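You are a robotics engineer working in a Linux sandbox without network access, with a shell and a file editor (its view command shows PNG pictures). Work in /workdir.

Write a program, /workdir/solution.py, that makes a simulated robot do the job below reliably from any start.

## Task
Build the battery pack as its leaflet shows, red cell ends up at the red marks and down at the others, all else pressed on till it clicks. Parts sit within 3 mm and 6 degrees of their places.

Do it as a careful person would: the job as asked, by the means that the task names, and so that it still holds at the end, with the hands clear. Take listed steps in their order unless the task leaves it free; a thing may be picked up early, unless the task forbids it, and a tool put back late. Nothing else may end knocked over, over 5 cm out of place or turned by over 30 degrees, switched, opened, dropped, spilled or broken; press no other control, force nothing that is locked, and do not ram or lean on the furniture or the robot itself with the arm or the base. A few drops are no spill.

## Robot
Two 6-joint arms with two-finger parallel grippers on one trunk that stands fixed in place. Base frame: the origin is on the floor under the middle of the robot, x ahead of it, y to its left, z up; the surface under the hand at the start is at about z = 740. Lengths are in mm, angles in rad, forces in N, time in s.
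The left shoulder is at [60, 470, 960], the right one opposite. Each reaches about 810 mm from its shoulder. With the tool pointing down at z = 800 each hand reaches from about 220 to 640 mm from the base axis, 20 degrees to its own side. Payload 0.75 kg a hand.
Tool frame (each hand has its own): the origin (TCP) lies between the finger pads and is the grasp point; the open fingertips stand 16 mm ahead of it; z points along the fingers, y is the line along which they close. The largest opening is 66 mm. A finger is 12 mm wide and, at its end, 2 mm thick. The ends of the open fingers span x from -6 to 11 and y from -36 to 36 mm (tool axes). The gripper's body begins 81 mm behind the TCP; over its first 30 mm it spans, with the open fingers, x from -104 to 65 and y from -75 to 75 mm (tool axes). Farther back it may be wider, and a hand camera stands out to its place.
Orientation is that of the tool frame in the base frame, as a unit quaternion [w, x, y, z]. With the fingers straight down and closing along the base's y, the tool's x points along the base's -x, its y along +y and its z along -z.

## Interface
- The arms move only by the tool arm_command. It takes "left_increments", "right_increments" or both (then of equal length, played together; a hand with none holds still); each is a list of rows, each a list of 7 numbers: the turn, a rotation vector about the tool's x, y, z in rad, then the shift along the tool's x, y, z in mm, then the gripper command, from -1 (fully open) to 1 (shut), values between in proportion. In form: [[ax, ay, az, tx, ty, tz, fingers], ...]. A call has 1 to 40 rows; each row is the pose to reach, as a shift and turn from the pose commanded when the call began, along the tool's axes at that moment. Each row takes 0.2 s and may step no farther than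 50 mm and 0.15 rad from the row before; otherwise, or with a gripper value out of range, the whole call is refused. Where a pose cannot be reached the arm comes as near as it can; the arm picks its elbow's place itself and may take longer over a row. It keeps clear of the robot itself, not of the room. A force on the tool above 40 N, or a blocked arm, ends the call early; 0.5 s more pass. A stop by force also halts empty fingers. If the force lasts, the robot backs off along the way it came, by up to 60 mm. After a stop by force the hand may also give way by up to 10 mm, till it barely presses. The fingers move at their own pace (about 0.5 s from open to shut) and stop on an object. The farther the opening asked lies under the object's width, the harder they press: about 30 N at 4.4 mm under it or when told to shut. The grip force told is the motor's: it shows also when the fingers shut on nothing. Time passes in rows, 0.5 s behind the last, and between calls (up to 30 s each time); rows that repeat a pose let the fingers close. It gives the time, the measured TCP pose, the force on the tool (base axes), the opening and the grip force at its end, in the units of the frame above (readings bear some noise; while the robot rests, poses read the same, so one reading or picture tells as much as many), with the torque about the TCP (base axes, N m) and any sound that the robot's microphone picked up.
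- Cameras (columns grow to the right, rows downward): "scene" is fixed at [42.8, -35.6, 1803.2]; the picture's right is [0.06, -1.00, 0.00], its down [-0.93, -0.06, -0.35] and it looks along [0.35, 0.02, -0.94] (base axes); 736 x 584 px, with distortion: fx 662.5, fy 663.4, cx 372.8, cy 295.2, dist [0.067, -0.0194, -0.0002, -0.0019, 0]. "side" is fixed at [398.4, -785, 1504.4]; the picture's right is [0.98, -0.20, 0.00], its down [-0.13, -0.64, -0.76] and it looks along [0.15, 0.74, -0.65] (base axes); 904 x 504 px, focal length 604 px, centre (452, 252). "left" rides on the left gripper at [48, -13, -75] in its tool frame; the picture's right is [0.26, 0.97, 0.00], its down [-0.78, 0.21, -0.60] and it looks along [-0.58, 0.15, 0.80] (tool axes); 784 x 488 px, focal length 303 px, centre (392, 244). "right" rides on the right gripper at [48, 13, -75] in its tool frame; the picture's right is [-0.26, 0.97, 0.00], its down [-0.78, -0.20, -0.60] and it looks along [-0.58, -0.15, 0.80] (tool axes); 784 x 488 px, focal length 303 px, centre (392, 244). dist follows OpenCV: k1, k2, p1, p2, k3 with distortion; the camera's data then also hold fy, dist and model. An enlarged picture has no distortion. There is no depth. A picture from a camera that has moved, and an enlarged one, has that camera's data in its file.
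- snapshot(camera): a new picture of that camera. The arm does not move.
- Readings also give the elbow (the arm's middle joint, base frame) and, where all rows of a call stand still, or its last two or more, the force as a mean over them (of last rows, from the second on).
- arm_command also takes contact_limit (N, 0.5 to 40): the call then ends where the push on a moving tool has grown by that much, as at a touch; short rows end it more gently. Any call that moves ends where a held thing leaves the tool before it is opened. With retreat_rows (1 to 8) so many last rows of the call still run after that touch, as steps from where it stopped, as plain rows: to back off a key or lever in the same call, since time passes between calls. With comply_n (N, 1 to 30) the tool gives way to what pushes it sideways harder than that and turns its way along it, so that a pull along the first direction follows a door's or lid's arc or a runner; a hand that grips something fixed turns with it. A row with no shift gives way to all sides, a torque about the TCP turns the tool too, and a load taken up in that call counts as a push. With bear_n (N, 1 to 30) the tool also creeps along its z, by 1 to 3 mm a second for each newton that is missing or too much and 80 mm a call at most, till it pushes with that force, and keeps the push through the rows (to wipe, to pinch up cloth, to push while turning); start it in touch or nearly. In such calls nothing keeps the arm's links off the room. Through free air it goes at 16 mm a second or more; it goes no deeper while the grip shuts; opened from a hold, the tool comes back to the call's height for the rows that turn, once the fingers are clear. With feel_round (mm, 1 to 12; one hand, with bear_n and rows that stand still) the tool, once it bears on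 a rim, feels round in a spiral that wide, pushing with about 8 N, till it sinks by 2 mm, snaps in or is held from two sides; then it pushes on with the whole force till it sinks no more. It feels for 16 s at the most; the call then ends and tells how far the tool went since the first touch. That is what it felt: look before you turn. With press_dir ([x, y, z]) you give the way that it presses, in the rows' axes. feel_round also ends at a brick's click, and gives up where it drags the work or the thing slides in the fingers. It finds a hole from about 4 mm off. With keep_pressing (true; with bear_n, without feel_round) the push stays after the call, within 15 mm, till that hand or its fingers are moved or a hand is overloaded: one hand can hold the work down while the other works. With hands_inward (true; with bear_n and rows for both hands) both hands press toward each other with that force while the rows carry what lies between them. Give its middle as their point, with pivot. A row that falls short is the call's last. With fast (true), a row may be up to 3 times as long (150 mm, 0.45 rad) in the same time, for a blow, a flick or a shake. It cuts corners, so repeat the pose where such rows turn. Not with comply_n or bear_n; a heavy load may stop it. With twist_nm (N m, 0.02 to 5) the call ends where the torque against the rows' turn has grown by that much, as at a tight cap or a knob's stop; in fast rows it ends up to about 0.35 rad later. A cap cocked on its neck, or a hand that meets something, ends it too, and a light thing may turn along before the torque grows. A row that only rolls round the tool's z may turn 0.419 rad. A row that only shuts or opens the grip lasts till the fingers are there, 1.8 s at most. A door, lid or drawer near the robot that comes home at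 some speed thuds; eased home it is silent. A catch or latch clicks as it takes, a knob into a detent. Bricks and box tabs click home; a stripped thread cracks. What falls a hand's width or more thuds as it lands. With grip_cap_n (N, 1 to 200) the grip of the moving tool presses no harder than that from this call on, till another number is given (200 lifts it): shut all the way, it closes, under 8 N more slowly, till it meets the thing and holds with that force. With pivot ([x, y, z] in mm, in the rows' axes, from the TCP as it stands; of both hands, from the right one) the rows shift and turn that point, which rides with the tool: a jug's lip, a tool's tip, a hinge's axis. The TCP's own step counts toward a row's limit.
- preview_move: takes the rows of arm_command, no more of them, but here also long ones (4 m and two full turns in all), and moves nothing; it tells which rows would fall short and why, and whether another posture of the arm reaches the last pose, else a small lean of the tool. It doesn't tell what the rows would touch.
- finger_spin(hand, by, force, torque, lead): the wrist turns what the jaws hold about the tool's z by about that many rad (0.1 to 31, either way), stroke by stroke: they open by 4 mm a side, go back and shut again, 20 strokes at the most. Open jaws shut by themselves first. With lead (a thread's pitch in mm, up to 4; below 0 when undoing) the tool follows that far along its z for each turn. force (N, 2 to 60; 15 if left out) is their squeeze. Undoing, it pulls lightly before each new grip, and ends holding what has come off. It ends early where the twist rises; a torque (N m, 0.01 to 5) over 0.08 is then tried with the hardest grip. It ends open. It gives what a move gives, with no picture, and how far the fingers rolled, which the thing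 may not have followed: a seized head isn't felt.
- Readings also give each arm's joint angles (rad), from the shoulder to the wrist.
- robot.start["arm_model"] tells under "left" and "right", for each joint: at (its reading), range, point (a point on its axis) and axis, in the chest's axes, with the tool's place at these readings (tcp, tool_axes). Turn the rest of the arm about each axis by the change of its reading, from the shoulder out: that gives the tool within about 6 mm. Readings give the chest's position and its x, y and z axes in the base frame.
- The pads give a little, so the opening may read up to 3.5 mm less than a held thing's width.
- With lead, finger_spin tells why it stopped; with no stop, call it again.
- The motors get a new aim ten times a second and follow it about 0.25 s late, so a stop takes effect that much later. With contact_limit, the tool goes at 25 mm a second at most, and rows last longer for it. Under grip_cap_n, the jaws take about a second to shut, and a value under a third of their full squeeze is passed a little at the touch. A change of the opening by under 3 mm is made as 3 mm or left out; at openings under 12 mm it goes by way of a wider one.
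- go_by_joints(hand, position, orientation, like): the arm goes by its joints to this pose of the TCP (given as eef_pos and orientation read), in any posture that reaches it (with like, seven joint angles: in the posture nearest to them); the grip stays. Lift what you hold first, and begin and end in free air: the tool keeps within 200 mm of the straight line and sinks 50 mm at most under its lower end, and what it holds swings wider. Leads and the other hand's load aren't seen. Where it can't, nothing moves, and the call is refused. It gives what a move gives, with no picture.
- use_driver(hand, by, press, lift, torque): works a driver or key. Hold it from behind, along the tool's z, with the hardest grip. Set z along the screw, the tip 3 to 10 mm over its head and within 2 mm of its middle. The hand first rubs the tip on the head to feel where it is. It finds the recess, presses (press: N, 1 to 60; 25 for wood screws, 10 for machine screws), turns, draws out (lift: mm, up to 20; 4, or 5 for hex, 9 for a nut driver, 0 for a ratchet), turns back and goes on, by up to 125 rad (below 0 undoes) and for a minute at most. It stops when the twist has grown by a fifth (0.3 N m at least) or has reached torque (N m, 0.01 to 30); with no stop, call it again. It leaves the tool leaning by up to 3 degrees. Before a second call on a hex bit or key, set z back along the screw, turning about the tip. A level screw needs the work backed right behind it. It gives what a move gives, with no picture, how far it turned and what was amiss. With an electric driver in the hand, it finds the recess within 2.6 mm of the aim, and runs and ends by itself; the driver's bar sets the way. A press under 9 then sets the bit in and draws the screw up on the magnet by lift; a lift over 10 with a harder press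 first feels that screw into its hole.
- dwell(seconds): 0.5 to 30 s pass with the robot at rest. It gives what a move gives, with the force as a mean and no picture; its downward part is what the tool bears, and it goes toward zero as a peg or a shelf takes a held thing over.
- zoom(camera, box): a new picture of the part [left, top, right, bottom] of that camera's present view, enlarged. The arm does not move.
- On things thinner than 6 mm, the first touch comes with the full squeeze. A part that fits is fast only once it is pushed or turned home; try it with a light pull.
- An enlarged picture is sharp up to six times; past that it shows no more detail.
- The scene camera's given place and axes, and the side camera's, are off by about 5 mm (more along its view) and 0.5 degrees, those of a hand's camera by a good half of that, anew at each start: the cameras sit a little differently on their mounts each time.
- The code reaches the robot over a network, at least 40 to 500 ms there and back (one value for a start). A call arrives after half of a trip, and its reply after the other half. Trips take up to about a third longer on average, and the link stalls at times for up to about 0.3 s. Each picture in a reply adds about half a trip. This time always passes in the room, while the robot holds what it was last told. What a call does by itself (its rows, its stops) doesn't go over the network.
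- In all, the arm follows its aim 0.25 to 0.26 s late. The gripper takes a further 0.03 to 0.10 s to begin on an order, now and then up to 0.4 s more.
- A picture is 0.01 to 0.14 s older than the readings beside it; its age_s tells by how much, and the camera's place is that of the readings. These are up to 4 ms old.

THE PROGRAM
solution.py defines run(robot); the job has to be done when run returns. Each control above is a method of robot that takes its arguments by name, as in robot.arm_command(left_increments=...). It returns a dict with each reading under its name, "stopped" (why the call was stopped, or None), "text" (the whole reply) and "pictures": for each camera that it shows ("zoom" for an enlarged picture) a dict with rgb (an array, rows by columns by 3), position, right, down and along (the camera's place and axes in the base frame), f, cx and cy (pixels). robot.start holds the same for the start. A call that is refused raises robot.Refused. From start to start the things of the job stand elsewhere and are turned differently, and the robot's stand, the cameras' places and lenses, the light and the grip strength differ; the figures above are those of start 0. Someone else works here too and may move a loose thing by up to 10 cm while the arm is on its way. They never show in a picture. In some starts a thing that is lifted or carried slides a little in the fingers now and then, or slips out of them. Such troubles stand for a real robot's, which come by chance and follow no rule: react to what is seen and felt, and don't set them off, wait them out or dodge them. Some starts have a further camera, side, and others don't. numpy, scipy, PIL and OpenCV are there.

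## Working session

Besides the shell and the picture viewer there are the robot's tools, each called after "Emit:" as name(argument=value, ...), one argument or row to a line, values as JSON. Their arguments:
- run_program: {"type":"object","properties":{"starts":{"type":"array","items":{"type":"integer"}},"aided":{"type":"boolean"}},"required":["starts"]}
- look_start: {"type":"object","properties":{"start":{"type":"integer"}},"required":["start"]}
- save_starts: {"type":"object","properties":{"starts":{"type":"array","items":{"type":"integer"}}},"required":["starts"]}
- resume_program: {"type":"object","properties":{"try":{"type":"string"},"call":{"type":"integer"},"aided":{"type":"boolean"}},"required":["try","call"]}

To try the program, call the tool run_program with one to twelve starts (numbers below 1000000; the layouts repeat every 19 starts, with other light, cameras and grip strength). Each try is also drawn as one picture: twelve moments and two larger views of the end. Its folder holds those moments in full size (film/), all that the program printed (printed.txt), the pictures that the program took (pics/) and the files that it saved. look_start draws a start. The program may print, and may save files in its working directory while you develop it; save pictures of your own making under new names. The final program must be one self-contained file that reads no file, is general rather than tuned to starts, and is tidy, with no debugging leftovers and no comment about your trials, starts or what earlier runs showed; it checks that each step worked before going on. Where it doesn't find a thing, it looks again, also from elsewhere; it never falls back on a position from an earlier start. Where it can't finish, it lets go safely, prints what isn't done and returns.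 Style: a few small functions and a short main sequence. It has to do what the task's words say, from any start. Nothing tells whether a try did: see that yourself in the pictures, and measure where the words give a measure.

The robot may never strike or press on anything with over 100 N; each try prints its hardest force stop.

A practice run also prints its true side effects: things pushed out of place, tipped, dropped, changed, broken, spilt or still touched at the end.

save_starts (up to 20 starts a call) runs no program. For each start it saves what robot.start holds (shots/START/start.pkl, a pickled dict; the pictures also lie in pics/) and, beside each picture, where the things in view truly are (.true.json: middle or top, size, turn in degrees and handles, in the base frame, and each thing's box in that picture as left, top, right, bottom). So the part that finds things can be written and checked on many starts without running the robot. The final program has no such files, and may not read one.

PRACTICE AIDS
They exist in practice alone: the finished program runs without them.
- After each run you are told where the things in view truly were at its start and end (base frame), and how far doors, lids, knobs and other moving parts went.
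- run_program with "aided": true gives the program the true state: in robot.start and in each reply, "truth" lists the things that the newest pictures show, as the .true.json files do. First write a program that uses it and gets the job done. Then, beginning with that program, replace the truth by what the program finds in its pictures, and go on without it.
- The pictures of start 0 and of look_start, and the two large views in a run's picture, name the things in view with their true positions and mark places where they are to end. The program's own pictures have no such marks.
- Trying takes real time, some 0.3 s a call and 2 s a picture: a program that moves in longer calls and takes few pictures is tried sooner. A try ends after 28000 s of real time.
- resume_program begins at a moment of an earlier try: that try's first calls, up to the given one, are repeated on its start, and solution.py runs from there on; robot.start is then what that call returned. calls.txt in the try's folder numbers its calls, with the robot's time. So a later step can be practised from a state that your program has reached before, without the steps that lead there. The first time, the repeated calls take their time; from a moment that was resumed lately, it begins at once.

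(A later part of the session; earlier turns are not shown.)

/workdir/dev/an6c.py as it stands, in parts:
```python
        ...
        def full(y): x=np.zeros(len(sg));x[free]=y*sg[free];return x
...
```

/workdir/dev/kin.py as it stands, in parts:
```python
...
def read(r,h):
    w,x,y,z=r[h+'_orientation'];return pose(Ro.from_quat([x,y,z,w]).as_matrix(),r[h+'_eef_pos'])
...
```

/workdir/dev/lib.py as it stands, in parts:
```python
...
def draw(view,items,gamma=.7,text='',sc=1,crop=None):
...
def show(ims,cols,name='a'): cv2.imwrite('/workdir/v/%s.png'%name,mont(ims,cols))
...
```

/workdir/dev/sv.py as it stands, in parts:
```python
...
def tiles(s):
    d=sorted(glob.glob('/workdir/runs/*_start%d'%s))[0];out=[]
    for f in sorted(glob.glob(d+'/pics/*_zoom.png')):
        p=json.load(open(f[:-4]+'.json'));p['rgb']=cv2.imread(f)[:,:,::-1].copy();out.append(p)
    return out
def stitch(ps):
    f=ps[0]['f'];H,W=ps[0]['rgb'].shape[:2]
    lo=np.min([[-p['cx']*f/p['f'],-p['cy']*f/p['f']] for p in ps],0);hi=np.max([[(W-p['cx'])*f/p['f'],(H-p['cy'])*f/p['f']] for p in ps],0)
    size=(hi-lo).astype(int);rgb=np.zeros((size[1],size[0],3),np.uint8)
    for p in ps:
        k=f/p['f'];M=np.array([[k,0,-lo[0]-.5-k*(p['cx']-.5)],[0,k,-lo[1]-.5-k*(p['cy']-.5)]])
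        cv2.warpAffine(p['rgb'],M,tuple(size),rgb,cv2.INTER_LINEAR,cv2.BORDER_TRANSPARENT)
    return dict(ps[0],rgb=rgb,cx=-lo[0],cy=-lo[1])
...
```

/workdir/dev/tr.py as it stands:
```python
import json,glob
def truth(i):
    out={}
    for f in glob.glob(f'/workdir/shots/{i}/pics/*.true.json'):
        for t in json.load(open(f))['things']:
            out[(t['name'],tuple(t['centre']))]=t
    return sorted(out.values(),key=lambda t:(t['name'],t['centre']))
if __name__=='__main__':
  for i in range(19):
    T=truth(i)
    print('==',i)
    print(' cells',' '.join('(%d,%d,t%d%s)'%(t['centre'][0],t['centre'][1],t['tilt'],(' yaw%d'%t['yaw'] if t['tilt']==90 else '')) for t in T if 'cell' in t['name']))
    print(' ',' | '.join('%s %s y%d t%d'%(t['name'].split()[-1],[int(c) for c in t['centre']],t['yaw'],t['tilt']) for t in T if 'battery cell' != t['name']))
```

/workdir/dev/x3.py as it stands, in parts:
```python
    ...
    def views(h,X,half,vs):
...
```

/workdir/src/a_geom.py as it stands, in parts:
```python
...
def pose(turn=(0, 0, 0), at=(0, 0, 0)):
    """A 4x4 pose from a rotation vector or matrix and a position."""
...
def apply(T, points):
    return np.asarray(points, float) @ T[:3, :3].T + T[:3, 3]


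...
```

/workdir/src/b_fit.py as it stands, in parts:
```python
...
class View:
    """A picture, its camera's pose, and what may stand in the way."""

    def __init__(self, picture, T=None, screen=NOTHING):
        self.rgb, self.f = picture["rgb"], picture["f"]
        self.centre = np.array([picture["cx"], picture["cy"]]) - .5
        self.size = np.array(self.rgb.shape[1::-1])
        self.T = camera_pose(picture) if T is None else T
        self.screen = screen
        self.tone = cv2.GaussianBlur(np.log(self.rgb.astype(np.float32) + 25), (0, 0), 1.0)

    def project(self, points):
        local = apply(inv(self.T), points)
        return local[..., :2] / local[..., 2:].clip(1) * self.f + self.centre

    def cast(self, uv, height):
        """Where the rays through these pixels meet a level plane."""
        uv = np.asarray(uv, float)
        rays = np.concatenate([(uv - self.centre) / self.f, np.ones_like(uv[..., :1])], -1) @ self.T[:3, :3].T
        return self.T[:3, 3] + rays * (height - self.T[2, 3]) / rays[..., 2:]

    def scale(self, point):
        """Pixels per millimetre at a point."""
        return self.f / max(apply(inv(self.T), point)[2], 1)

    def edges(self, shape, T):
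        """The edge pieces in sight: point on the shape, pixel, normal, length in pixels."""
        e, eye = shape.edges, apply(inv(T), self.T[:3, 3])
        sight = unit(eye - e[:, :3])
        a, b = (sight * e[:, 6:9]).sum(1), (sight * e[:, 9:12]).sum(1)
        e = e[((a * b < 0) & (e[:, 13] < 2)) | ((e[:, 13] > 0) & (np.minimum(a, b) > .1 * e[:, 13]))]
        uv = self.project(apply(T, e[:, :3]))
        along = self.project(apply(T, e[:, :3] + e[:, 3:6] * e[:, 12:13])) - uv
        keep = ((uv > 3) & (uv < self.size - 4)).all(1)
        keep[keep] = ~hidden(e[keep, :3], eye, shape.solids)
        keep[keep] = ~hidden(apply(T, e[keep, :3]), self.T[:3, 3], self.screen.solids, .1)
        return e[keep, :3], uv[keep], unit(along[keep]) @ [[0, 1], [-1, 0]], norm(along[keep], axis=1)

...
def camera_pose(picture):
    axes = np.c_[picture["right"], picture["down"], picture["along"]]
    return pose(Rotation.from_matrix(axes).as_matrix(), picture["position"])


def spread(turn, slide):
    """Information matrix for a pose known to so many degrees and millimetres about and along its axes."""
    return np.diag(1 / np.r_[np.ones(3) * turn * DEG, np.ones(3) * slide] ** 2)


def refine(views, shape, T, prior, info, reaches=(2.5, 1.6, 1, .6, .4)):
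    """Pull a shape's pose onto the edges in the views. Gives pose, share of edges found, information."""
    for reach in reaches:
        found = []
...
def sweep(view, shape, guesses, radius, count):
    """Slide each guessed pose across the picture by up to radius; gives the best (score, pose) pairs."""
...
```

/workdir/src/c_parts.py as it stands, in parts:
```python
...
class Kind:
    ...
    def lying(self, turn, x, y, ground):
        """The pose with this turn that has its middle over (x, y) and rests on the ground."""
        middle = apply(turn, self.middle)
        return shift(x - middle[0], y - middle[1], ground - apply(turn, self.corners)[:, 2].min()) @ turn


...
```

```bash
cd /workdir && python - <<'E'
s=open('src/b_fit.py').read()
s=s.replace('''    def __init__(self, picture, T=None, screen=NOTHING):
        self.rgb, self.f = picture["rgb"], picture["f"]
        self.centre = np.array([picture["cx"], picture["cy"]]) - .5
        self.size = np.array(self.rgb.shape[1::-1])
        self.T = camera_pose(picture) if T is None else T
        self.screen = screen
        self.tone = cv2.GaussianBlur(np.log(self.rgb.astype(np.float32) + 25), (0, 0), 1.0)
''','''    def __init__(self, picture, T=None, screen=NOTHING):
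        self.rgb, self.f = picture["rgb"], picture["f"]
        self.centre = np.array([picture["cx"], picture["cy"]]) - .5
        self.size = np.array(self.rgb.shape[1::-1])
        self.T = camera_pose(picture) if T is None else T
        self.screen = screen
        self.tone = cv2.GaussianBlur(np.log(self.rgb.astype(np.float32) + 25), (0, 0), 1.0)

    def around(self, point, radius):
        """The part of the view within so many millimetres of a point."""
        uv, r = self.project(point), radius * self.scale(point)
        low = (uv - r).clip(0, self.size - 16).astype(int)
        high = (uv + r).clip(low + 16, self.size).astype(int)
        cx, cy = self.centre + .5 - low
        return View(dict(rgb=self.rgb[low[1]:high[1], low[0]:high[0]], f=self.f, cx=cx, cy=cy), self.T, self.screen)
''')
s=s.replace('''    def edges(self, shape, T):''','''    def paint(self, shape):
        """For each pixel, the number of the shape's solid that it shows, or -1."""
        canvas = np.full(self.size[::-1], -1, np.int16)
        for i in np.argsort([corners[:, 2].max() for corners, _, _ in shape.solids]):
            hull = cv2.convexHull(self.project(shape.solids[i][0]).clip(-9999, 9999).astype(np.float32))
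            cv2.fillConvexPoly(canvas, hull.round().astype(np.int32), int(i))
        return canvas

    def edges(self, shape, T):''')
s=s.replace('''def spread(turn, slide):
    """Information matrix for a pose known to so many degrees and millimetres about and along its axes."""
    return np.diag(1 / np.r_[np.ones(3) * turn * DEG, np.ones(3) * slide] ** 2)


def refine(views, shape, T, prior, info, reaches=(2.5, 1.6, 1, .6, .4)):
    """Pull a shape's pose onto the edges in the views. Gives pose, share of edges found, information."""
''','''def spread(turn, slide, axes=np.eye(3)):
    """Information matrix for a pose known to so many degrees and millimetres about and along these axes."""
    A = np.kron(np.eye(2), axes)
    return A @ np.diag(1 / np.r_[np.ones(3) * turn * DEG, np.ones(3) * slide] ** 2) @ A.T


def refine(views, shape, T, prior, info, reaches=(2.5, 1.6, 1, .6, .4)):
    """Pull a shape's pose onto the edges in the views. Gives pose, share of edges found, information."""
    A = np.kron(np.eye(2), prior[:3, :3])
    info = A.T @ info @ A
''')
open('src/b_fit.py','w').write(s)
E
cat > src/d_scene.py <<'E'
# ---------------------------------------------------------------- the table, as the scene camera shows it

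# log red/green, log blue/green and log brightness, each against the mat's, and their spreads
COLOURS = dict(mat=(0, 0, -.1, .09, .08, .3), wood=(.38, -.4, 0, .07, .09, .25), white=(.22, -.15, .48, .06, .07, .2),
               black=(.2, -.09, -.85, .06, .07, .33), yellow=(.3, -.85, .1, .07, .25, .35),
               orange=(.48, -.9, 0, .08, .18, .35), green=(-.45, -.4, -.4, .25, .15, .35), red=(1.2, -.15, -.3, .35, .15, .35))
GRID = np.stack(np.meshgrid(np.arange(200., 800, 2), np.arange(-520., 520, 2), indexing="ij"), -1)
RAIL, FIXTURE = 22, 20  # how high the tray's end rails and its rings and stands are, over the mat


def cell_of(points):
    """Where points lie in the grid of the height maps."""
    return ((np.asarray(points)[..., :2] - GRID[0, 0]) / 2 + .5).astype(int).clip(0, np.array(GRID.shape[:2]) - 1)


def heights_at(heights, points):
    at = cell_of(points)
    return heights[at[..., 0], at[..., 1]]


def with_shape(heights, shape):
    """A height map with a shape put on it."""
    heights = heights.copy()
    for corners, _, _ in shape.solids:
        layer = cv2.fillConvexPoly(np.zeros_like(heights), cv2.convexHull(cell_of(corners)[:, ::-1].astype(np.int32)),
                                   float(corners[:, 2].max()))
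        np.maximum(heights, layer, out=heights)
    return heights


def grown(image, radius):
    return cv2.dilate(image, cv2.getStructuringElement(cv2.MORPH_ELLIPSE, (2 * radius + 1,) * 2))


def opened(mask, size):
    return cv2.morphologyEx(mask.astype(np.uint8), cv2.MORPH_OPEN, np.ones((size, size)))


def panorama(robot):
    """The work area in one picture, put together from enlarged ones."""
    whole = View(robot.snapshot(camera="scene")["pictures"]["scene"])
    uv = whole.project(list(itertools.product((220, 730), (-450, 450), (TABLE, TABLE + 80))))
    low, high, tile = uv.min(0).clip(0), uv.max(0).clip(None, whole.size), whole.size // 4
    counts = np.ceil((high - low - 6) / (tile - 6)).astype(int)
    corners = itertools.product(*(np.linspace(a, b, n).astype(int) for a, b, n in zip(low, high - tile, counts)))
    return stitch([robot.zoom(camera="scene", box=np.r_[corner, corner + tile].tolist())["pictures"]["zoom"]
                   for corner in corners])


def stitch(tiles):
    f = tiles[0]["f"]
    spans = np.array([(np.outer((0, 1), tile["rgb"].shape[1::-1]) - (tile["cx"], tile["cy"])) * f / tile["f"] for tile in tiles])
    low = spans.min((0, 1))
    width, height = (spans.max((0, 1)) - low).astype(int)
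    rgb = np.full((height, width, 3), 110, np.uint8)
    for tile, span in zip(tiles, spans):
        k = f / tile["f"]
        cv2.warpAffine(tile["rgb"], np.c_[k * np.eye(2), span[0] - low + (k - 1) / 2], (width, height), rgb,
                       cv2.INTER_LINEAR, cv2.BORDER_TRANSPARENT)
    return dict(tiles[0], rgb=rgb, cx=-low[0], cy=-low[1])


def colour_odds(rgb, mat):
    """For each colour, how likely each pixel has it."""
    tone = np.log((cv2.blur(rgb, (3, 3)) + np.float32(10)) / (np.float32(mat) + 10))
    traits = tone[..., 0] - tone[..., 1], tone[..., 2] - tone[..., 1], tone.mean(2)
    odds = {name: (1 + sum(((t - c[i]) / c[i + 3]) ** 2 for i, t in enumerate(traits)) / 6) ** -4 for name, c in COLOURS.items()}
    total = sum(odds.values()) + .005
    return {name: o / total for name, o in odds.items()}


class Thing:
    def __init__(self, kind, T):
        self.kind, self.T = kind, T

    def shape(self):
        return self.kind.shape.at(self.T)

    def middle(self):
        return apply(self.T, self.kind.middle)


class Survey:
    """One look over the table: the ground, the fixtures on it, and a search for parts."""

    def __init__(self, picture, correction):
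        self.view = View(picture, correction @ camera_pose(picture))
        plan = self.plan(self.view.rgb, MAT).astype(float)
        self.mat_colour = np.median(plan[(plan[..., 2] > 1.15 * plan[..., 0]) & (plan[..., 1] > 1.1 * plan[..., 0])], 0)
        odds = colour_odds(self.plan(self.view.rgb, MAT), self.mat_colour)
        _, labels, stats, _ = cv2.connectedComponentsWithStats(opened(odds["mat"] > .6, 3))
        middle, size, angle = cv2.minAreaRect(GRID[labels == 1 + stats[1:, cv2.CC_STAT_AREA].argmax()].astype(np.float32))
        tray = pose(Z * (angle + 90 * (size[0] < size[1])) * DEG, (*middle, 0))
        self.ground = with_shape(np.full(GRID.shape[:2], TABLE, np.float32), box(max(size), min(size) + 4, 0, MAT).at(tray))
        rails = row(box(14, min(size) + 8, 0, MAT + RAIL), (max(size) / 2 + 6,), (-max(size) / 2 - 6,))
        wood = opened(colour_odds(self.plan(self.view.rgb, MAT + FIXTURE / 2), self.mat_colour)["wood"] > .5, 2)
        wood = cv2.morphologyEx(wood, cv2.MORPH_CLOSE, np.ones((7, 7))) * (-grown(-self.ground, 10) == MAT)
        leaflet = opened(grown(opened(odds["white"] > .5, 2), 6), 30) * (self.ground == TABLE) * (GRID[..., 0] > middle[0])
        self.fixed = with_shape(self.ground + FIXTURE * wood + 4 * np.cumsum(leaflet, 0, np.float32), rails.at(tray))
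        self.odds = colour_odds(self.view.rgb, self.mat_colour)

    def plan(self, image, height):
        """The picture laid onto the grid at some height."""
        points = np.dstack([GRID, np.full(GRID.shape[:2], height)])
        return cv2.remap(cv2.blur(image, (3, 3)), self.view.project(points).astype(np.float32), None, cv2.INTER_LINEAR)

    def blobs(self, kind, taken, count):
        """The likeliest places of patches with the kind's colour and size."""
        patch = np.vstack([corners for corners, _, colour in kind.shape.solids if colour == kind.colour])
        size = np.sort(np.ptp(patch, axis=0))
        height = MAT + size[1] / 2
        odds = self.plan(self.odds[kind.colour] * ~taken, height)
        inner, outer = (cv2.blur(odds, (int(n) // 2 | 1,) * 2) for n in (.8 * size[1], 1.5 * size[2] + 10))
        score = (inner - outer) * (self.fixed < MAT + 2 * RAIL)
        tops = np.argwhere((score >= grown(score, int(size[1] / 3))) & (score > .1))
        return [np.r_[GRID[i, j], height] for i, j in tops[np.argsort(-score[tuple(tops.T)])[:count]]], patch.mean(0)

    def colour_match(self, thing, taken):
        """How well the picture has the thing's colours inside its outline, and not around it."""
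        view, shape = self.view.around(thing.middle(), norm(thing.kind.size)), thing.shape()
        u, v = (self.view.centre - view.centre).round().astype(int)
        window = np.s_[v:v + view.size[1], u:u + view.size[0]]
        canvas, free = view.paint(shape), ~taken[window]
        shares = [self.odds[colour][window][(canvas == i) & free] for i, (_, _, colour) in enumerate(shape.solids) if colour]
        sizes = np.sqrt([share.size for share in shares]) + 1e-6
        inside = sum(share.sum() / size for share, size in zip(shares, sizes)) / sizes.sum()
        rim = (grown(np.uint8(canvas >= 0), 7) > grown(np.uint8(canvas >= 0), 2)) & free
        return inside - self.odds[thing.kind.colour][window][rim].sum() / (rim.sum() + 1)

    def examine(self, kind, point, anchor, taken):
        """The best score and pose for a part whose anchor shows at this point."""
        view, results = self.view.around(point, norm(kind.size) + 15), []
        for rest in kind.rests:
            guesses = []
            for turn in yaws(kind, rest):
                T = kind.lying(turn, *point[:2], heights_at(self.ground, point))
                at = apply(T, anchor)
                guesses.append(pose(at=view.cast(view.project(point), at[2]) - at) @ T)
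            for T, quality in match_resting([view], kind, guesses, 6 + kind.size.max() / 6, 1):
                results.append((quality + self.colour_match(Thing(kind, T), taken), T))
        return max(results, key=lambda result: result[0])

    def find(self, kind, count, others):
        """Up to count parts of a kind that are not among the other things, the clearest first."""
        found, known = [], {}
        while len(found) < count:
            self.view.screen = sum((thing.shape() for thing in others + found), NOTHING)
            taken = grown(self.view.paint(self.view.screen), 3) >= 0
            points, anchor = self.blobs(kind, taken, 4)
            for point in map(tuple, points):
                if point not in known:
                    known[point] = self.examine(kind, np.array(point), anchor, taken)
            score, T = max((known[tuple(point)] for point in points), key=lambda result: result[0], default=(0, None))
            if score < .7:
                break
            found.append(Thing(kind, T))
            found[-1].score = score
            known = {point: result for point, result in known.items() if norm(point - found[-1].middle()) > 60}
        return found


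def yaws(kind, rest):
    """The turns about the vertical that a part lying this way may have."""
    alike = len(kind.turns) if abs(rest[2, 2]) > .9 else 1
    return [pose(Z * a) @ rest for a in np.arange(0, 2 * np.pi / alike, (15 if kind.size.max() < 100 else 5) * DEG)]


def match_resting(views, kind, guesses, radius, give):
    """Fit the best few guesses for a resting part; give is how unsure its height and tilt are."""
    results = []
    for _, T in sweep(views[0], kind.shape, guesses, radius, 3):
        middle, level = apply(T, kind.middle), apply(guesses[0], kind.middle)[2]
        T = pose(at=views[0].cast(views[0].project(middle), level) - middle) @ T
        results.append(refine(views, kind.shape, T, T, spread(np.array([give, give, 10]), np.array([5, 5, give])))[:2])
    return results
E
cd dev && sed -i 's/^def stitch/def stitch_old/' sv.py && cat > t3.py <<'E'
from sv import *
from tr import truth
ims=[];maps=[]
for s in map(int,sys.argv[1:] or range(19,38)):
    t=time.time();p=stitch(tiles(s));S=Survey(p,np.eye(4));things=[];line='%d (%.1f)'%(s,time.time()-t)
    for kind,n in((HOLDER,1),(LID,1),(BOARD,1),(CELL,10),(BLOCK,1),(FUSE,1),(GAUGE,1),(BUTTON,2)):
        t=time.time();f=S.find(kind,n,things);things+=f;line+=' %s %s %s(%.1f)'%(kind.name[:4],'' if len(f)==n else 'MISSING',' '.join('%.2f'%x.score for x in f[-2:]),time.time()-t)
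    print(line)
    T=truth(s%19);b=[t for t in T if 'board' in t['name']][0]['centre'];d=things[0].T[:3,3]-(514,b[1]+190,751)
    for t in T:
        c=[x for x in things if x.kind.name.split()[-1]==t['name'].split()[-1]]
        if not c: continue
        x=min(c,key=lambda x:norm(x.middle()-d-t['centre']));e=x.middle()-d-t['centre'];tilt=np.degrees(np.arccos(x.T[2,2].clip(-1,1)))
        yaw=np.degrees(np.arctan2(x.T[1,0],x.T[0,0]))
        if norm(e)>7 or abs(tilt-t['tilt'])>10 or (t['tilt']==0 and x.kind is not CELL and abs((yaw-t['yaw']+10)%(360/len(x.kind.turns))-10)>5): print('     ',t['name'],e,round(tilt),t['tilt'],round(yaw),t['yaw'],round(x.score,2))
    S.view.screen=NOTHING
    for x in things:
        if x.kind in(BLOCK,FUSE,GAUGE,BUTTON): ims.append(draw(S.view.around(x.middle(),26),[(x.kind.shape,x.T)],sc=1.3,text=str(s),crop=(x.middle(),64)))
    h=S.fixed
    for x in things: h=with_shape(h,x.shape())
    maps.append(cv2.applyColorMap(((h[::-1,::-1]-735)*3).clip(0,255).astype(np.uint8),cv2.COLORMAP_JET))
show(ims,10,'a');show(maps[:12],3,'b')
E
time python t3.py
```

```text
19 (0.8) hold  1.01(2.7) lid  1.21(1.8) boar  1.44(1.5) cell  1.10 1.06(3.0) term  1.04(1.7) fuse  1.43(1.3) gaug  1.37(1.5) butt  1.43 1.35(1.7)
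      battery cell [  3.4  -20.31   0.35] 0 0 0 -130.0 1.41
      battery cell [  3.32 -20.64   0.36] 1 0 3 149.0 1.37
      battery cell [  3.07 -20.79   0.57] 1 0 -12 41.0 1.4
      battery cell [  3.61 -20.99   0.41] 1 0 1 -90.0 1.34
      battery cell [  4.68 -19.79   0.37] 178 180 -2 -90.0 1.1
      battery cell [  4.87 -21.02   0.33] 179 180 2 -90.0 1.12
      battery cell [  5.27 -20.32   0.31] 179 180 -1 -90.0 1.11
      battery cell [  5.71 -19.51   0.34] 179 180 0 -90.0 1.06
      battery cell [  4.29 -19.98   0.41] 1 0 7 -18.0 1.36
      battery cell [ -5.07 -20.75   0.17] 91 90 -85 -85.0 1.18
      battery lid [  3.12 -22.49  -3.38] 2 0 4 4.0 1.21
      blade fuse [  3.84 -21.    -0.08] 90 90 26 27.0 1.43
      charge gauge [  3.75 -20.1   -0.16] 91 90 47 -11.0 1.37
      protection board [  5.23 -23.99  -8.41] 1 0 -90 -90.0 1.44
      release button [  2.83 -20.84  -0.09] 90 90 -167 -164.0 1.35
      terminal block [ 219.77 -154.64    0.83] 90 0 0 7.0 1.04
20 (0.5) hold  0.99(2.4) lid  0.80(1.7) boar  1.45(1.5) cell  1.07 0.96(3.0) term  1.20(1.6) fuse  1.40(1.2) gaug  1.76(1.3) butt  1.37 1.26(1.8)
      battery cell [  3.07 -21.7    2.22] 0 0 3 -55.0 1.44
      battery cell [  2.96 -21.65   2.29] 0 0 3 129.0 1.46
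      battery cell [  2.92 -21.36   2.27] 0 0 -3 123.0 1.44
      battery cell [  2.93 -21.56   2.28] 0 0 5 -57.0 1.44
      battery cell [  4.51 -20.87   2.19] 180 180 0 -90.0 0.96
      battery cell [  3.78 -21.27   2.22] 178 180 -3 -90.0 1.12
      battery cell [  4.2  -21.14   2.15] 179 180 7 -90.0 1.08
      battery cell [  3.13 -21.44   2.24] 1 0 -8 -90.0 1.38
      battery cell [  4.05 -21.11   2.19] 178 180 -1 -90.0 1.07
      battery cell [  2.46 -21.37   2.24] 1 0 1 -63.0 1.51
      battery lid [  1.81 -12.6    3.4 ] 2 0 -90 -90.0 0.8
      blade fuse [  3.22 -21.24   1.64] 90 90 41 42.0 1.4
      charge gauge [  4.84 -24.86   7.6 ] 1 90 139 105.0 1.76
      protection board [  5.15 -21.84  -6.95] 1 0 -90 -90.0 1.45
      release button [  2.02 -20.65   1.69] 90 90 64 132.0 1.26
      terminal block [150.05  41.22   0.68] 90 0 79 108.0 1.2
21 (0.6) hold  1.11(2.4) lid  0.74(1.9) boar  1.39(1.4) cell  1.15 1.04(3.2) term  1.14(1.7) fuse  1.36(1.3) gaug  1.71(1.5) butt  1.58 1.34(1.8)
      battery cell [ -0.22 -19.54  -0.01] 0 0 -12 72.0 1.51
      battery cell [  0.69 -19.9    0.  ] 0 0 4 162.0 1.43
      battery cell [  1.1  -20.11  -0.1 ] 0 0 12 -149.0 1.4
      battery cell [  0.4  -17.99  -0.19] 178 180 0 -90.0 1.17
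      battery cell [  0.68 -19.1   -0.14] 0 0 1 119.0 1.26
      battery cell [  2.41 -18.93  -0.16] 179 180 6 -90.0 1.04
      battery cell [  1.47 -18.44  -0.14] 179 180 1 -90.0 1.15
      battery cell [  1.08 -18.21  -0.15] 1 0 1 -90.0 1.27
      battery cell [  0.96 -17.62  -0.17] 178 180 5 -90.0 1.21
      battery cell [  1.37 -19.08  -0.05] 0 0 4 -40.0 1.5
      battery lid [ 13.23 -25.39   1.76] 1 0 162 -18.0 0.74
      blade fuse [  0.8  -19.13  -0.66] 90 90 -81 -81.0 1.36
      charge gauge [ -0.15 -19.71  -0.79] 89 90 77 -79.0 1.71
      protection board [  4.49 -23.02  -7.5 ] 2 0 -90 -90.0 1.39
      release button [  2.18 -21.14  -0.69] 90 90 68 -122.0 1.34
      terminal block [ 176.64 -151.37   -1.67] 90 0 -63 -133.0 1.14
22 (0.6) hold  0.97(2.5) lid  0.85(1.7) boar  1.51(1.4) cell  1.07 1.06(3.4) term  1.16(1.6) fuse  1.61(1.3) gaug  0.98(1.5) butt  1.38 1.10(1.8)
      battery cell [  1.46 -23.71   4.62] 1 0 4 82.0 1.49
      battery cell [  1.26 -24.03   4.67] 1 0 -4 -135.0 1.55
      battery cell [  1.6  -22.81   4.64] 1 0 -6 -90.0 1.38
      battery cell [  0.28 -24.33   4.58] 179 180 -3 -90.0 1.12
      battery cell [  1.4  -22.22   4.7 ] 1 0 -1 11.0 1.48
      battery cell [  2.23 -21.92   4.52] 178 180 1 -90.0 1.09
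      battery cell [  2.47 -22.14   4.48] 179 180 0 -90.0 1.06
      battery cell [  2.36 -22.32   4.47] 178 180 2 -90.0 1.07
      battery cell [  0.47 -22.25   4.61] 1 0 6 -161.0 1.48
      battery cell [ -0.09 -23.1    4.64] 1 0 1 37.0 1.58
      battery lid [  2.58 -11.73   5.42] 2 0 84 84.0 0.85
      blade fuse [  1.86 -22.29   3.98] 89 90 89 89.0 1.61
      charge gauge [  3.59 -17.85   0.04] 90 110 30 0.0 0.98
      protection board [  5.86 -21.6   -6.06] 0 0 -90 -90.0 1.51
      release button [  2.53 -22.49   3.92] 90 90 -22 126.0 1.38
      terminal block [ 94.55 -70.79   3.04] 90 0 143 139.0 1.16
23 (0.5) hold  1.10(2.5) lid MISSING (1.3) boar  1.44(1.2) cell  1.02 0.99(3.7) term  1.20(1.5) fuse  1.47(1.1) gaug  1.58(1.3) butt  1.55 1.44(1.6)
      battery cell [  1.28 -20.49   3.1 ] 1 0 2 -160.0 1.39
      battery cell [  1.86 -20.49   3.07] 1 0 1 -36.0 1.47
      battery cell [  1.24 -20.82   3.06] 0 0 -4 -90.0 1.27
      battery cell [  3.12 -19.36   2.99] 179 180 0 -90.0 0.99
      battery cell [  1.64 -20.5    3.  ] 1 0 0 -99.0 1.31
      battery cell [  2.45 -20.5    2.97] 179 180 0 -90.0 1.03
      battery cell [  1.74 -20.8    3.01] 1 0 2 -90.0 1.3
      battery cell [  3.04 -19.93   3.02] 179 180 1 -90.0 1.02
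      battery cell [  2.33 -20.49   3.16] 1 0 -3 -90.0 1.33
      battery cell [  3.73 -19.17   3.03] 179 180 11 -90.0 1.03
      blade fuse [  1.37 -20.89   2.51] 89 90 88 88.0 1.47
      charge gauge [  0.69 -20.43   2.27] 91 90 14 40.0 1.58
      protection board [  1.16 -21.43  -4.34] 1 0 -90 -90.0 1.44
      release button [ -0.11 -18.56   2.46] 90 90 31 -121.0 1.44
      terminal block [ 94.61 -47.51   1.49] 90 0 92 -140.0 1.2
24 (0.6) hold  1.02(2.7) lid  0.97(1.9) boar  1.43(1.4) cell  1.02 0.99(3.0) term  1.06(1.7) fuse  1.47(1.2) gaug  0.97(1.5) butt  1.49 1.22(1.8)
      battery cell [  3.16 -19.6   -1.86] 0 0 -2 171.0 1.26
      battery cell [  3.71 -19.24  -1.83] 0 0 6 -122.0 1.38
      battery cell [  4.15 -18.43  -1.85] 0 0 3 -90.0 1.25
      battery cell [  4.5  -17.62  -1.87] 1 0 0 -90.0 1.26
      battery cell [  6.42 -15.47  -1.78] 179 180 -6 -90.0 0.99
      battery cell [  3.78 -17.68  -1.73] 1 0 17 -123.0 1.43
      battery cell [  6.94 -18.54  -1.92] 178 180 -3 -90.0 1.11
      battery cell [  4.36 -18.87  -1.67] 0 0 3 -90.0 1.31
      battery cell [  6.98 -17.14  -1.91] 178 180 -1 -90.0 1.12
      battery cell [  7.41 -15.18  -1.83] 179 180 1 -90.0 1.02
      battery lid [  3.9  -13.68  -2.02] 2 0 -83 -83.0 0.97
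      blade fuse [  2.83 -20.58  -2.36] 90 90 -45 -45.0 1.47
      charge gauge [  7.43 -16.96  -0.36] 0 36 96 -84.0 0.97
      protection board [  7.35 -23.7  -10.73] 2 0 -91 -90.0 1.43
      release button [  3.67 -21.    -2.4 ] 89 90 122 -45.0 1.49
      terminal block [219.86 -50.95  -1.34] 90 0 -89 -143.0 1.06
25 (0.6) hold  1.02(2.4) lid  0.89(1.8) boar  1.46(1.4) cell  1.05 1.04(2.4) term  0.86(1.6) fuse  1.48(1.3) gaug  1.55(1.5) butt  1.53 1.52(1.8)
      battery cell [  0.48 -21.01   0.08] 1 0 11 -29.0 1.54
      battery cell [  1.71 -21.21  -0.  ] 1 0 2 -168.0 1.47
      battery cell [  1.11 -20.92   0.13] 1 0 -7 -90.0 1.33
      battery cell [  0.26 -20.37   0.17] 1 0 1 -90.0 1.34
      battery cell [  1.61 -17.39  -0.04] 179 180 5 -90.0 1.04
      battery cell [  3.99 -18.24  -0.08] 178 180 5 -90.0 1.09
      battery cell [  3.21 -17.26   0.01] 179 180 -1 -90.0 1.05
      battery cell [  2.5  -16.34   0.01] 179 180 0 -90.0 1.06
      battery cell [ -7.44 -18.01  -0.47] 91 90 -94 85.0 1.19
      battery cell [ -6.15 -18.28  -0.39] 91 90 -91 88.0 1.17
      battery lid [  7.61 -28.62   0.69] 3 0 105 104.0 0.89
      blade fuse [  3.98 -19.23  -0.52] 91 90 -98 -99.0 1.48
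      charge gauge [  2.6  -22.32  -0.47] 89 90 40 -62.0 1.55
      protection board [  7.48 -21.    -9.18] 2 0 -89 -90.0 1.46
      release button [  4.03 -23.27  -0.52] 91 90 -3 -12.0 1.52
      terminal block [   2.55 -682.44  -11.09] 179 0 -2 117.0 0.86
26 (0.5) hold  1.03(2.7) lid  1.21(1.9) boar  1.56(1.5) cell  1.09 1.06(3.4) term  1.57(1.7) fuse  1.57(1.3) gaug  1.44(1.5) butt  1.54 1.51(2.1)
      battery cell [  2.41 -22.14   2.46] 0 0 2 -149.0 1.58
      battery cell [  2.07 -23.22   2.42] 0 0 -8 176.0 1.6
      battery cell [  2.29 -21.71   2.45] 0 0 -1 -57.0 1.58
      battery cell [  1.55 -23.73   2.38] 180 180 -3 -90.0 1.09
      battery cell [  1.23 -23.17   2.46] 0 0 1 -95.0 1.57
      battery cell [  3.44 -19.66   2.31] 179 180 -5 -90.0 1.17
      battery cell [  3.15 -20.21   2.33] 179 180 -1 -90.0 1.06
      battery cell [  1.06 -23.69   2.34] 179 180 6 -90.0 1.09
      battery cell [  1.1  -22.27   2.44] 0 0 -1 168.0 1.41
      battery cell [  0.39 -23.47   2.45] 0 0 -2 -105.0 1.62
      battery lid [  3.07 -19.19   1.81] 1 0 -74 -74.0 1.21
      blade fuse [  0.89 -24.25   1.73] 91 90 52 52.0 1.57
      charge gauge [  2.03 -22.5    1.58] 90 90 -35 -72.0 1.44
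      protection board [  5.96 -18.01  -6.97] 0 0 -90 -90.0 1.56
      release button [  3.6  -20.84   1.76] 91 90 -165 -138.0 1.51
      terminal block [  3.28 -21.06   2.27] 0 0 86 -94.0 1.57
27 (0.8) hold  1.10(2.5) lid  1.21(1.9) boar  1.42(1.6) cell  1.07 1.04(3.0) term  1.27(1.7) fuse  1.28(1.3) gaug  1.56(1.6) butt  1.49 1.32(1.8)
      battery cell [  1.41 -20.71   2.65] 0 0 -5 -6.0 1.49
      battery cell [  2.   -20.82   2.65] 0 0 6 24.0 1.52
      battery cell [  1.85 -20.58   2.71] 1 0 6 -90.0 1.36
      battery cell [  2.3  -19.94   2.52] 178 180 0 -90.0 1.16
      battery cell [  1.67 -21.47   2.67] 0 0 -14 106.0 1.35
      battery cell [  2.25 -20.24   2.57] 180 180 3 -90.0 1.04
      battery cell [  2.2 -20.3   2.6] 178 180 2 -90.0 1.13
      battery cell [  2.88 -19.47   2.54] 179 180 0 -90.0 1.07
      battery cell [  1.06 -21.19   2.73] 0 0 7 167.0 1.53
      battery cell [  1.27 -21.41   2.76] 0 0 -9 139.0 1.59
      battery lid [  1.24 -20.61   2.15] 0 0 -108 -108.0 1.21
      blade fuse [  0.52 -20.79  -2.9 ] 90 90 -5 -5.0 1.28
      charge gauge [  1.55 -21.     1.85] 91 90 102 88.0 1.56
      protection board [  2.32 -21.73  -5.63] 2 0 -90 -90.0 1.42
      release button [  1.1  -20.64   2.09] 90 90 147 134.0 1.49
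      terminal block [ 174.25 -294.32    3.11] 90 0 0 42.0 1.27
28 (0.7) hold  1.04(2.7) lid  0.81(2.0) boar  1.29(1.6) cell  1.09 1.00(2.9) term  1.33(1.8) fuse  1.03(1.3) gaug  1.66(1.6) butt  1.40 1.04(1.9)
      battery cell [  2.6  -18.83  -2.75] 0 0 6 -2.0 1.47
      battery cell [  2.54 -20.66  -2.83] 0 0 -2 118.0 1.35
      battery cell [  2.68 -19.99  -2.75] 0 0 -18 -90.0 1.26
      battery cell [  2.86 -19.21  -2.65] 1 0 -4 -90.0 1.27
      battery cell [  3.45 -16.58  -2.92] 179 180 2 -90.0 1.09
      battery cell [  4.16 -19.61  -2.87] 180 180 4 -90.0 1.0
      battery cell [  4.14 -18.38  -2.82] 179 180 -2 -90.0 1.09
      battery cell [  4.48 -16.33  -2.93] 179 180 6 -90.0 1.1
      battery cell [  3.97 -20.03  -2.81] 0 0 3 149.0 1.45
      battery cell [ -3.88 -19.21  -3.3 ] 91 90 -87 94.0 1.17
      battery lid [  5.24 -14.46  -2.11] 1 0 -106 -106.0 0.81
      blade fuse [  0.69 -22.94  -3.43] 90 90 -180 1.0 1.03
      charge gauge [  4.21 -20.4   -3.41] 89 90 38 -134.0 1.66
      protection board [  3.6  -24.51 -12.44] 2 0 -90 -90.0 1.29
      release button [173.59 -32.14   7.58] 90 90 -75 148.0 1.4
      terminal block [  2.27 -17.89  -2.42] 0 0 113 -67.0 1.33
29 (0.4) hold  0.99(2.4) lid  0.83(1.6) boar  1.45(1.4) cell  1.07 1.01(3.1) term  1.18(1.8) fuse  1.10(1.3) gaug  1.53(1.5) butt  1.44 1.39(1.8)
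      battery cell [  2.39 -20.81   0.88] 0 0 6 -68.0 1.44
      battery cell [  2.26 -20.56   0.84] 0 0 5 93.0 1.42
      battery cell [  2.5  -20.51   0.84] 0 0 2 -90.0 1.3
      battery cell [  2.41 -20.33   0.81] 0 0 -2 -90.0 1.25
      battery cell [  3.54 -19.89   0.77] 179 180 -3 -90.0 1.01
      battery cell [  2.63 -20.28   0.87] 1 0 6 2.0 1.42
      battery cell [  4.12 -20.56   0.77] 179 180 -7 -90.0 1.1
      battery cell [  3.03 -20.42   0.81] 1 0 -2 -90.0 1.34
      battery cell [  4.   -20.28   0.81] 179 180 4 -90.0 1.08
      battery cell [  3.88 -19.74   0.79] 180 180 -5 -90.0 1.07
      battery lid [ -8.77 -18.32   2.74] 2 0 -14 166.0 0.83
      blade fuse [ -0.31 -24.58   5.83] 1 90 174 -6.0 1.1
      charge gauge [  3.57 -20.83   0.36] 89 90 20 -118.0 1.53
      protection board [  5.13 -23.2   -7.88] 2 0 -90 -90.0 1.45
      release button [  3.32 -21.54   0.26] 90 90 41 -81.0 1.39
      terminal block [ 203.12 -161.3     1.19] 90 0 0 -1.0 1.18
30 (0.5) hold  0.90(2.7) lid MISSING (0.8) boar MISSING (1.3) cell  1.10 1.02(2.7) term  1.27(1.6) fuse  1.58(1.2) gaug  1.60(1.3) butt  1.28 1.13(1.6)
      battery cell [  3.15 -22.81   2.78] 0 0 3 75.0 1.5
      battery cell [  3.95 -21.76   2.84] 0 0 3 41.0 1.45
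      battery cell [  3.22 -22.03   2.83] 0 0 1 -18.0 1.51
      battery cell [  2.18 -22.68   2.82] 1 0 9 135.0 1.54
      battery cell [ -0.09 -20.53   2.74] 179 180 -3 -90.0 1.02
      battery cell [  2.36 -21.34   2.83] 0 0 -10 -10.0 1.44
      battery cell [  1.43 -21.92   2.89] 0 0 12 -58.0 1.47
      battery cell [  1.73 -20.32   2.76] 179 180 4 -90.0 1.1
      battery cell [  1.04 -20.47   2.76] 178 180 1 -90.0 1.12
      battery cell [  0.22 -20.69   2.75] 178 180 1 -90.0 1.13
      blade fuse [  2.85 -19.96   2.2 ] 90 90 -135 -136.0 1.58
      charge gauge [  2.71 -19.48   2.09] 91 90 -137 -34.0 1.6
      release button [  5.74 -19.75   2.24] 90 90 -22 173.0 1.28
      terminal block [  2.77 -23.52   2.37] 1 0 77 -103.0 1.27
31 (0.3) hold  1.07(2.2) lid  1.27(1.6) boar  1.39(1.3) cell  1.04 0.99(2.7) term  1.27(1.6) fuse  1.65(1.3) gaug  1.53(1.5) butt  1.40 1.27(1.8)
      battery cell [  0.66 -20.66   3.01] 0 0 -1 -177.0 1.38
      battery cell [  0.78 -20.95   3.06] 1 0 -2 34.0 1.41
      battery cell [  0.81 -21.1    3.06] 1 0 1 -16.0 1.44
      battery cell [  0.67 -21.32   3.1 ] 1 0 -1 -90.0 1.29
      battery cell [  1.91 -20.69   2.95] 179 180 7 -90.0 0.99
      battery cell [  1.87 -20.86   2.9 ] 179 180 3 -90.0 1.05
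      battery cell [  2.03 -20.64   2.95] 180 180 -2 -90.0 1.05
      battery cell [  2.18 -20.52   2.92] 179 180 4 -90.0 1.04
      battery cell [  0.83 -20.96   3.08] 1 0 -3 28.0 1.5
      battery cell [  1.02 -21.2    3.08] 1 0 -3 -18.0 1.53
      battery lid [ -0.65 -19.21   5.17] 3 0 86 86.0 1.27
      blade fuse [  0.98 -20.37   2.33] 91 90 -90 -90.0 1.65
      charge gauge [  1.08 -21.69   2.24] 91 90 19 18.0 1.53
      protection board [  1.95 -22.86  -5.28] 2 0 -90 -90.0 1.39
      release button [  0.53 -20.84   2.5 ] 90 90 172 -160.0 1.27
      terminal block [ 215.78 -129.19    3.46] 90 0 0 151.0 1.27
32 (0.7) hold  1.03(2.3) lid  1.01(1.9) boar  1.54(1.4) cell  1.06 1.06(2.6) term  1.55(1.8) fuse  1.69(1.4) gaug  1.60(1.5) butt  1.51 1.41(1.9)
      battery cell [  2.17 -22.53   3.08] 0 0 0 -161.0 1.48
      battery cell [  2.18 -21.87   3.09] 1 0 1 115.0 1.52
      battery cell [  1.83 -22.66   3.14] 1 0 -5 -169.0 1.55
      battery cell [  1.73 -22.97   3.1 ] 1 0 1 -177.0 1.54
      battery cell [  1.43 -23.15   3.06] 179 180 -3 -90.0 1.06
      battery cell [  1.56 -22.06   3.17] 1 0 -3 48.0 1.5
      battery cell [  2.7  -20.49   2.93] 178 180 4 -90.0 1.11
      battery cell [  1.15 -22.45   3.11] 180 180 -2 -90.0 1.14
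      battery cell [  1.15 -22.78   3.14] 1 0 1 -90.0 1.36
      battery cell [  1.36 -22.62   3.05] 180 180 4 -90.0 1.06
      battery lid [  2.8  -15.3    3.74] 4 0 -107 -106.0 1.01
      blade fuse [  3.1  -21.13   2.41] 90 90 163 163.0 1.69
      charge gauge [  3.05 -21.14   2.38] 89 90 53 -60.0 1.6
      protection board [  4.21 -19.96  -5.07] 0 0 -90 -90.0 1.54
      release button [  4.79 -24.78   1.9 ] 0 48 19 -156.0 1.41
      terminal block [  1.86 -21.     2.95] 1 0 108 -71.0 1.55
33 (0.6) hold  0.98(2.6) lid MISSING (1.7) boar  1.47(1.4) cell  1.06 1.05(2.9) term  1.08(1.6) fuse  1.52(1.3) gaug  1.53(1.5) butt  1.43 1.36(1.7)
      battery cell [  1.94 -21.05   0.53] 0 0 -2 -75.0 1.42
      battery cell [  2.11 -20.96   0.51] 0 0 1 159.0 1.38
      battery cell [  1.68 -21.16   0.6 ] 0 0 3 25.0 1.49
      battery cell [  1.78 -21.01   0.5 ] 0 0 -3 -90.0 1.3
      battery cell [  1.42 -19.99   0.45] 178 180 2 -90.0 1.08
      battery cell [  2.01 -20.64   0.49] 180 180 0 -90.0 1.05
      battery cell [  1.8  -20.3    0.46] 179 180 1 -90.0 1.06
      battery cell [  1.61 -19.95   0.46] 178 180 -3 -90.0 1.13
      battery cell [  1.82 -20.89   0.5 ] 0 0 -4 -33.0 1.43
      battery cell [  1.76 -21.01   0.58] 0 0 -2 -122.0 1.49
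      blade fuse [  1.87 -20.55  -0.07] 90 90 59 59.0 1.52
      charge gauge [  1.02 -21.02  -0.17] 91 90 50 22.0 1.53
      protection board [  2.34 -22.11  -7.46] 3 0 -90 -90.0 1.47
      release button [  1.99 -21.48  -0.01] 90 90 33 -17.0 1.43
      terminal block [ -73.6  -363.02   -1.07] 90 0 -24 -9.0 1.08
34 (0.6) hold  1.31(2.6) lid  0.76(1.7) boar  1.36(1.4) cell  1.09 1.03(3.2) term  1.52(1.7) fuse  1.61(1.3) gaug  1.71(1.5) butt  1.39 1.23(1.8)
      battery lid [14.2   6.79  0.46] 0 0 30 31.0 0.76
      charge gauge [-0.37 -3.44  4.36] 1 90 8 16.0 1.71
      protection board [ 2.24 -2.64 -8.95] 2 0 -91 -90.0 1.36
35 (0.5) hold  1.01(2.5) lid  0.91(1.6) boar  1.41(1.4) cell  1.11 1.07(3.2) term  1.12(1.7) fuse  1.58(1.3) gaug  1.77(1.5) butt  1.54 1.48(1.9)
      battery cell [  2.91 -20.03  -2.53] 0 0 -12 10.0 1.42
      battery cell [  3.6  -18.1   -2.64] 0 0 3 167.0 1.45
      battery cell [  3.77 -19.2   -2.56] 0 0 6 -69.0 1.45
      battery cell [  5.62 -17.83  -2.69] 2 0 -3 -90.0 1.21
      battery cell [  6.61 -15.78  -2.7 ] 179 180 2 -90.0 1.07
      battery cell [  7.17 -18.91  -2.75] 179 180 -8 -90.0 1.17
      battery cell [  6.06 -18.59  -2.69] 1 0 3 -90.0 1.21
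      battery cell [  7.44 -17.35  -2.75] 178 180 -1 -90.0 1.14
      battery cell [  7.74 -15.54  -2.73] 178 180 0 -90.0 1.11
      battery cell [  5.48 -17.53  -2.49] 1 0 10 125.0 1.47
      battery lid [  2.84 -29.22  -1.34] 2 0 81 81.0 0.91
      blade fuse [  3.4  -21.01  -3.1 ] 90 90 28 28.0 1.58
      charge gauge [  2.36 -20.43  -3.19] 89 90 -94 83.0 1.77
      protection board [  6.34 -23.75 -10.34] 2 0 -91 -90.0 1.41
      release button [  2.48 -19.56  -3.15] 89 90 -74 164.0 1.54
      terminal block [84.92 -5.48 -4.2 ] 90 0 130 89.0 1.12
36 (0.7) hold  1.35(2.8) lid  0.85(1.9) boar  1.47(1.5) cell  1.06 1.04(3.2) term  0.81(1.7) fuse  1.44(1.3) gaug  1.50(1.5) butt  1.52 1.50(1.8)
      battery lid [ 4.59 -9.48  2.55] 1 0 93 -87.0 0.85
      protection board [ 6.26 -0.27 -7.78] 0 0 -90 -90.0 1.47
      terminal block [ -74.56 -570.33   -9.57] 89 0 0 129.0 0.81
37 (0.8) hold  1.03(2.2) lid  1.21(1.9) boar  1.45(1.6) cell  1.05 1.04(3.8) term  1.17(1.6) fuse  1.53(1.4) gaug  1.36(1.6) butt  1.58 1.46(1.8)
      battery cell [  3.05 -20.65  -1.46] 0 0 -10 118.0 1.49
      battery cell [  2.79 -19.29  -1.44] 0 0 -9 -134.0 1.53
      battery cell [  3.63 -19.38  -1.39] 1 0 -3 -90.0 1.3
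      battery cell [  3.22 -19.32  -1.32] 0 0 7 -90.0 1.32
      battery cell [  3.34 -18.21  -1.49] 180 180 3 -90.0 1.05
      battery cell [  6.71 -18.04  -1.58] 179 180 -1 -90.0 1.04
      battery cell [  6.54 -16.7   -1.6 ] 179 180 -4 -90.0 1.05
      battery cell [  6.46 -15.35  -1.61] 179 180 -1 -90.0 1.05
      battery cell [  4.09 -19.21  -1.44] 0 0 4 138.0 1.47
      battery cell [  3.99 -18.34  -1.29] 0 0 3 97.0 1.58
      battery lid [  3.04 -20.65  -0.89] 1 0 150 150.0 1.21
      blade fuse [  3.9  -21.45  -2.09] 90 90 -6 -6.0 1.53
      charge gauge [  4.1  -18.39  -2.05] 89 90 21 -87.0 1.36
      protection board [  6.96 -22.43  -9.66] 2 0 -91 -90.0 1.45
      release button [  3.19 -21.86  -2.1 ] 90 90 -150 -108.0 1.46
      terminal block [ 205.69 -228.72   -3.17] 90 0 57 59.0 1.17
real	4m56.454s
user	4m57.701s
sys	0m1.489s
```

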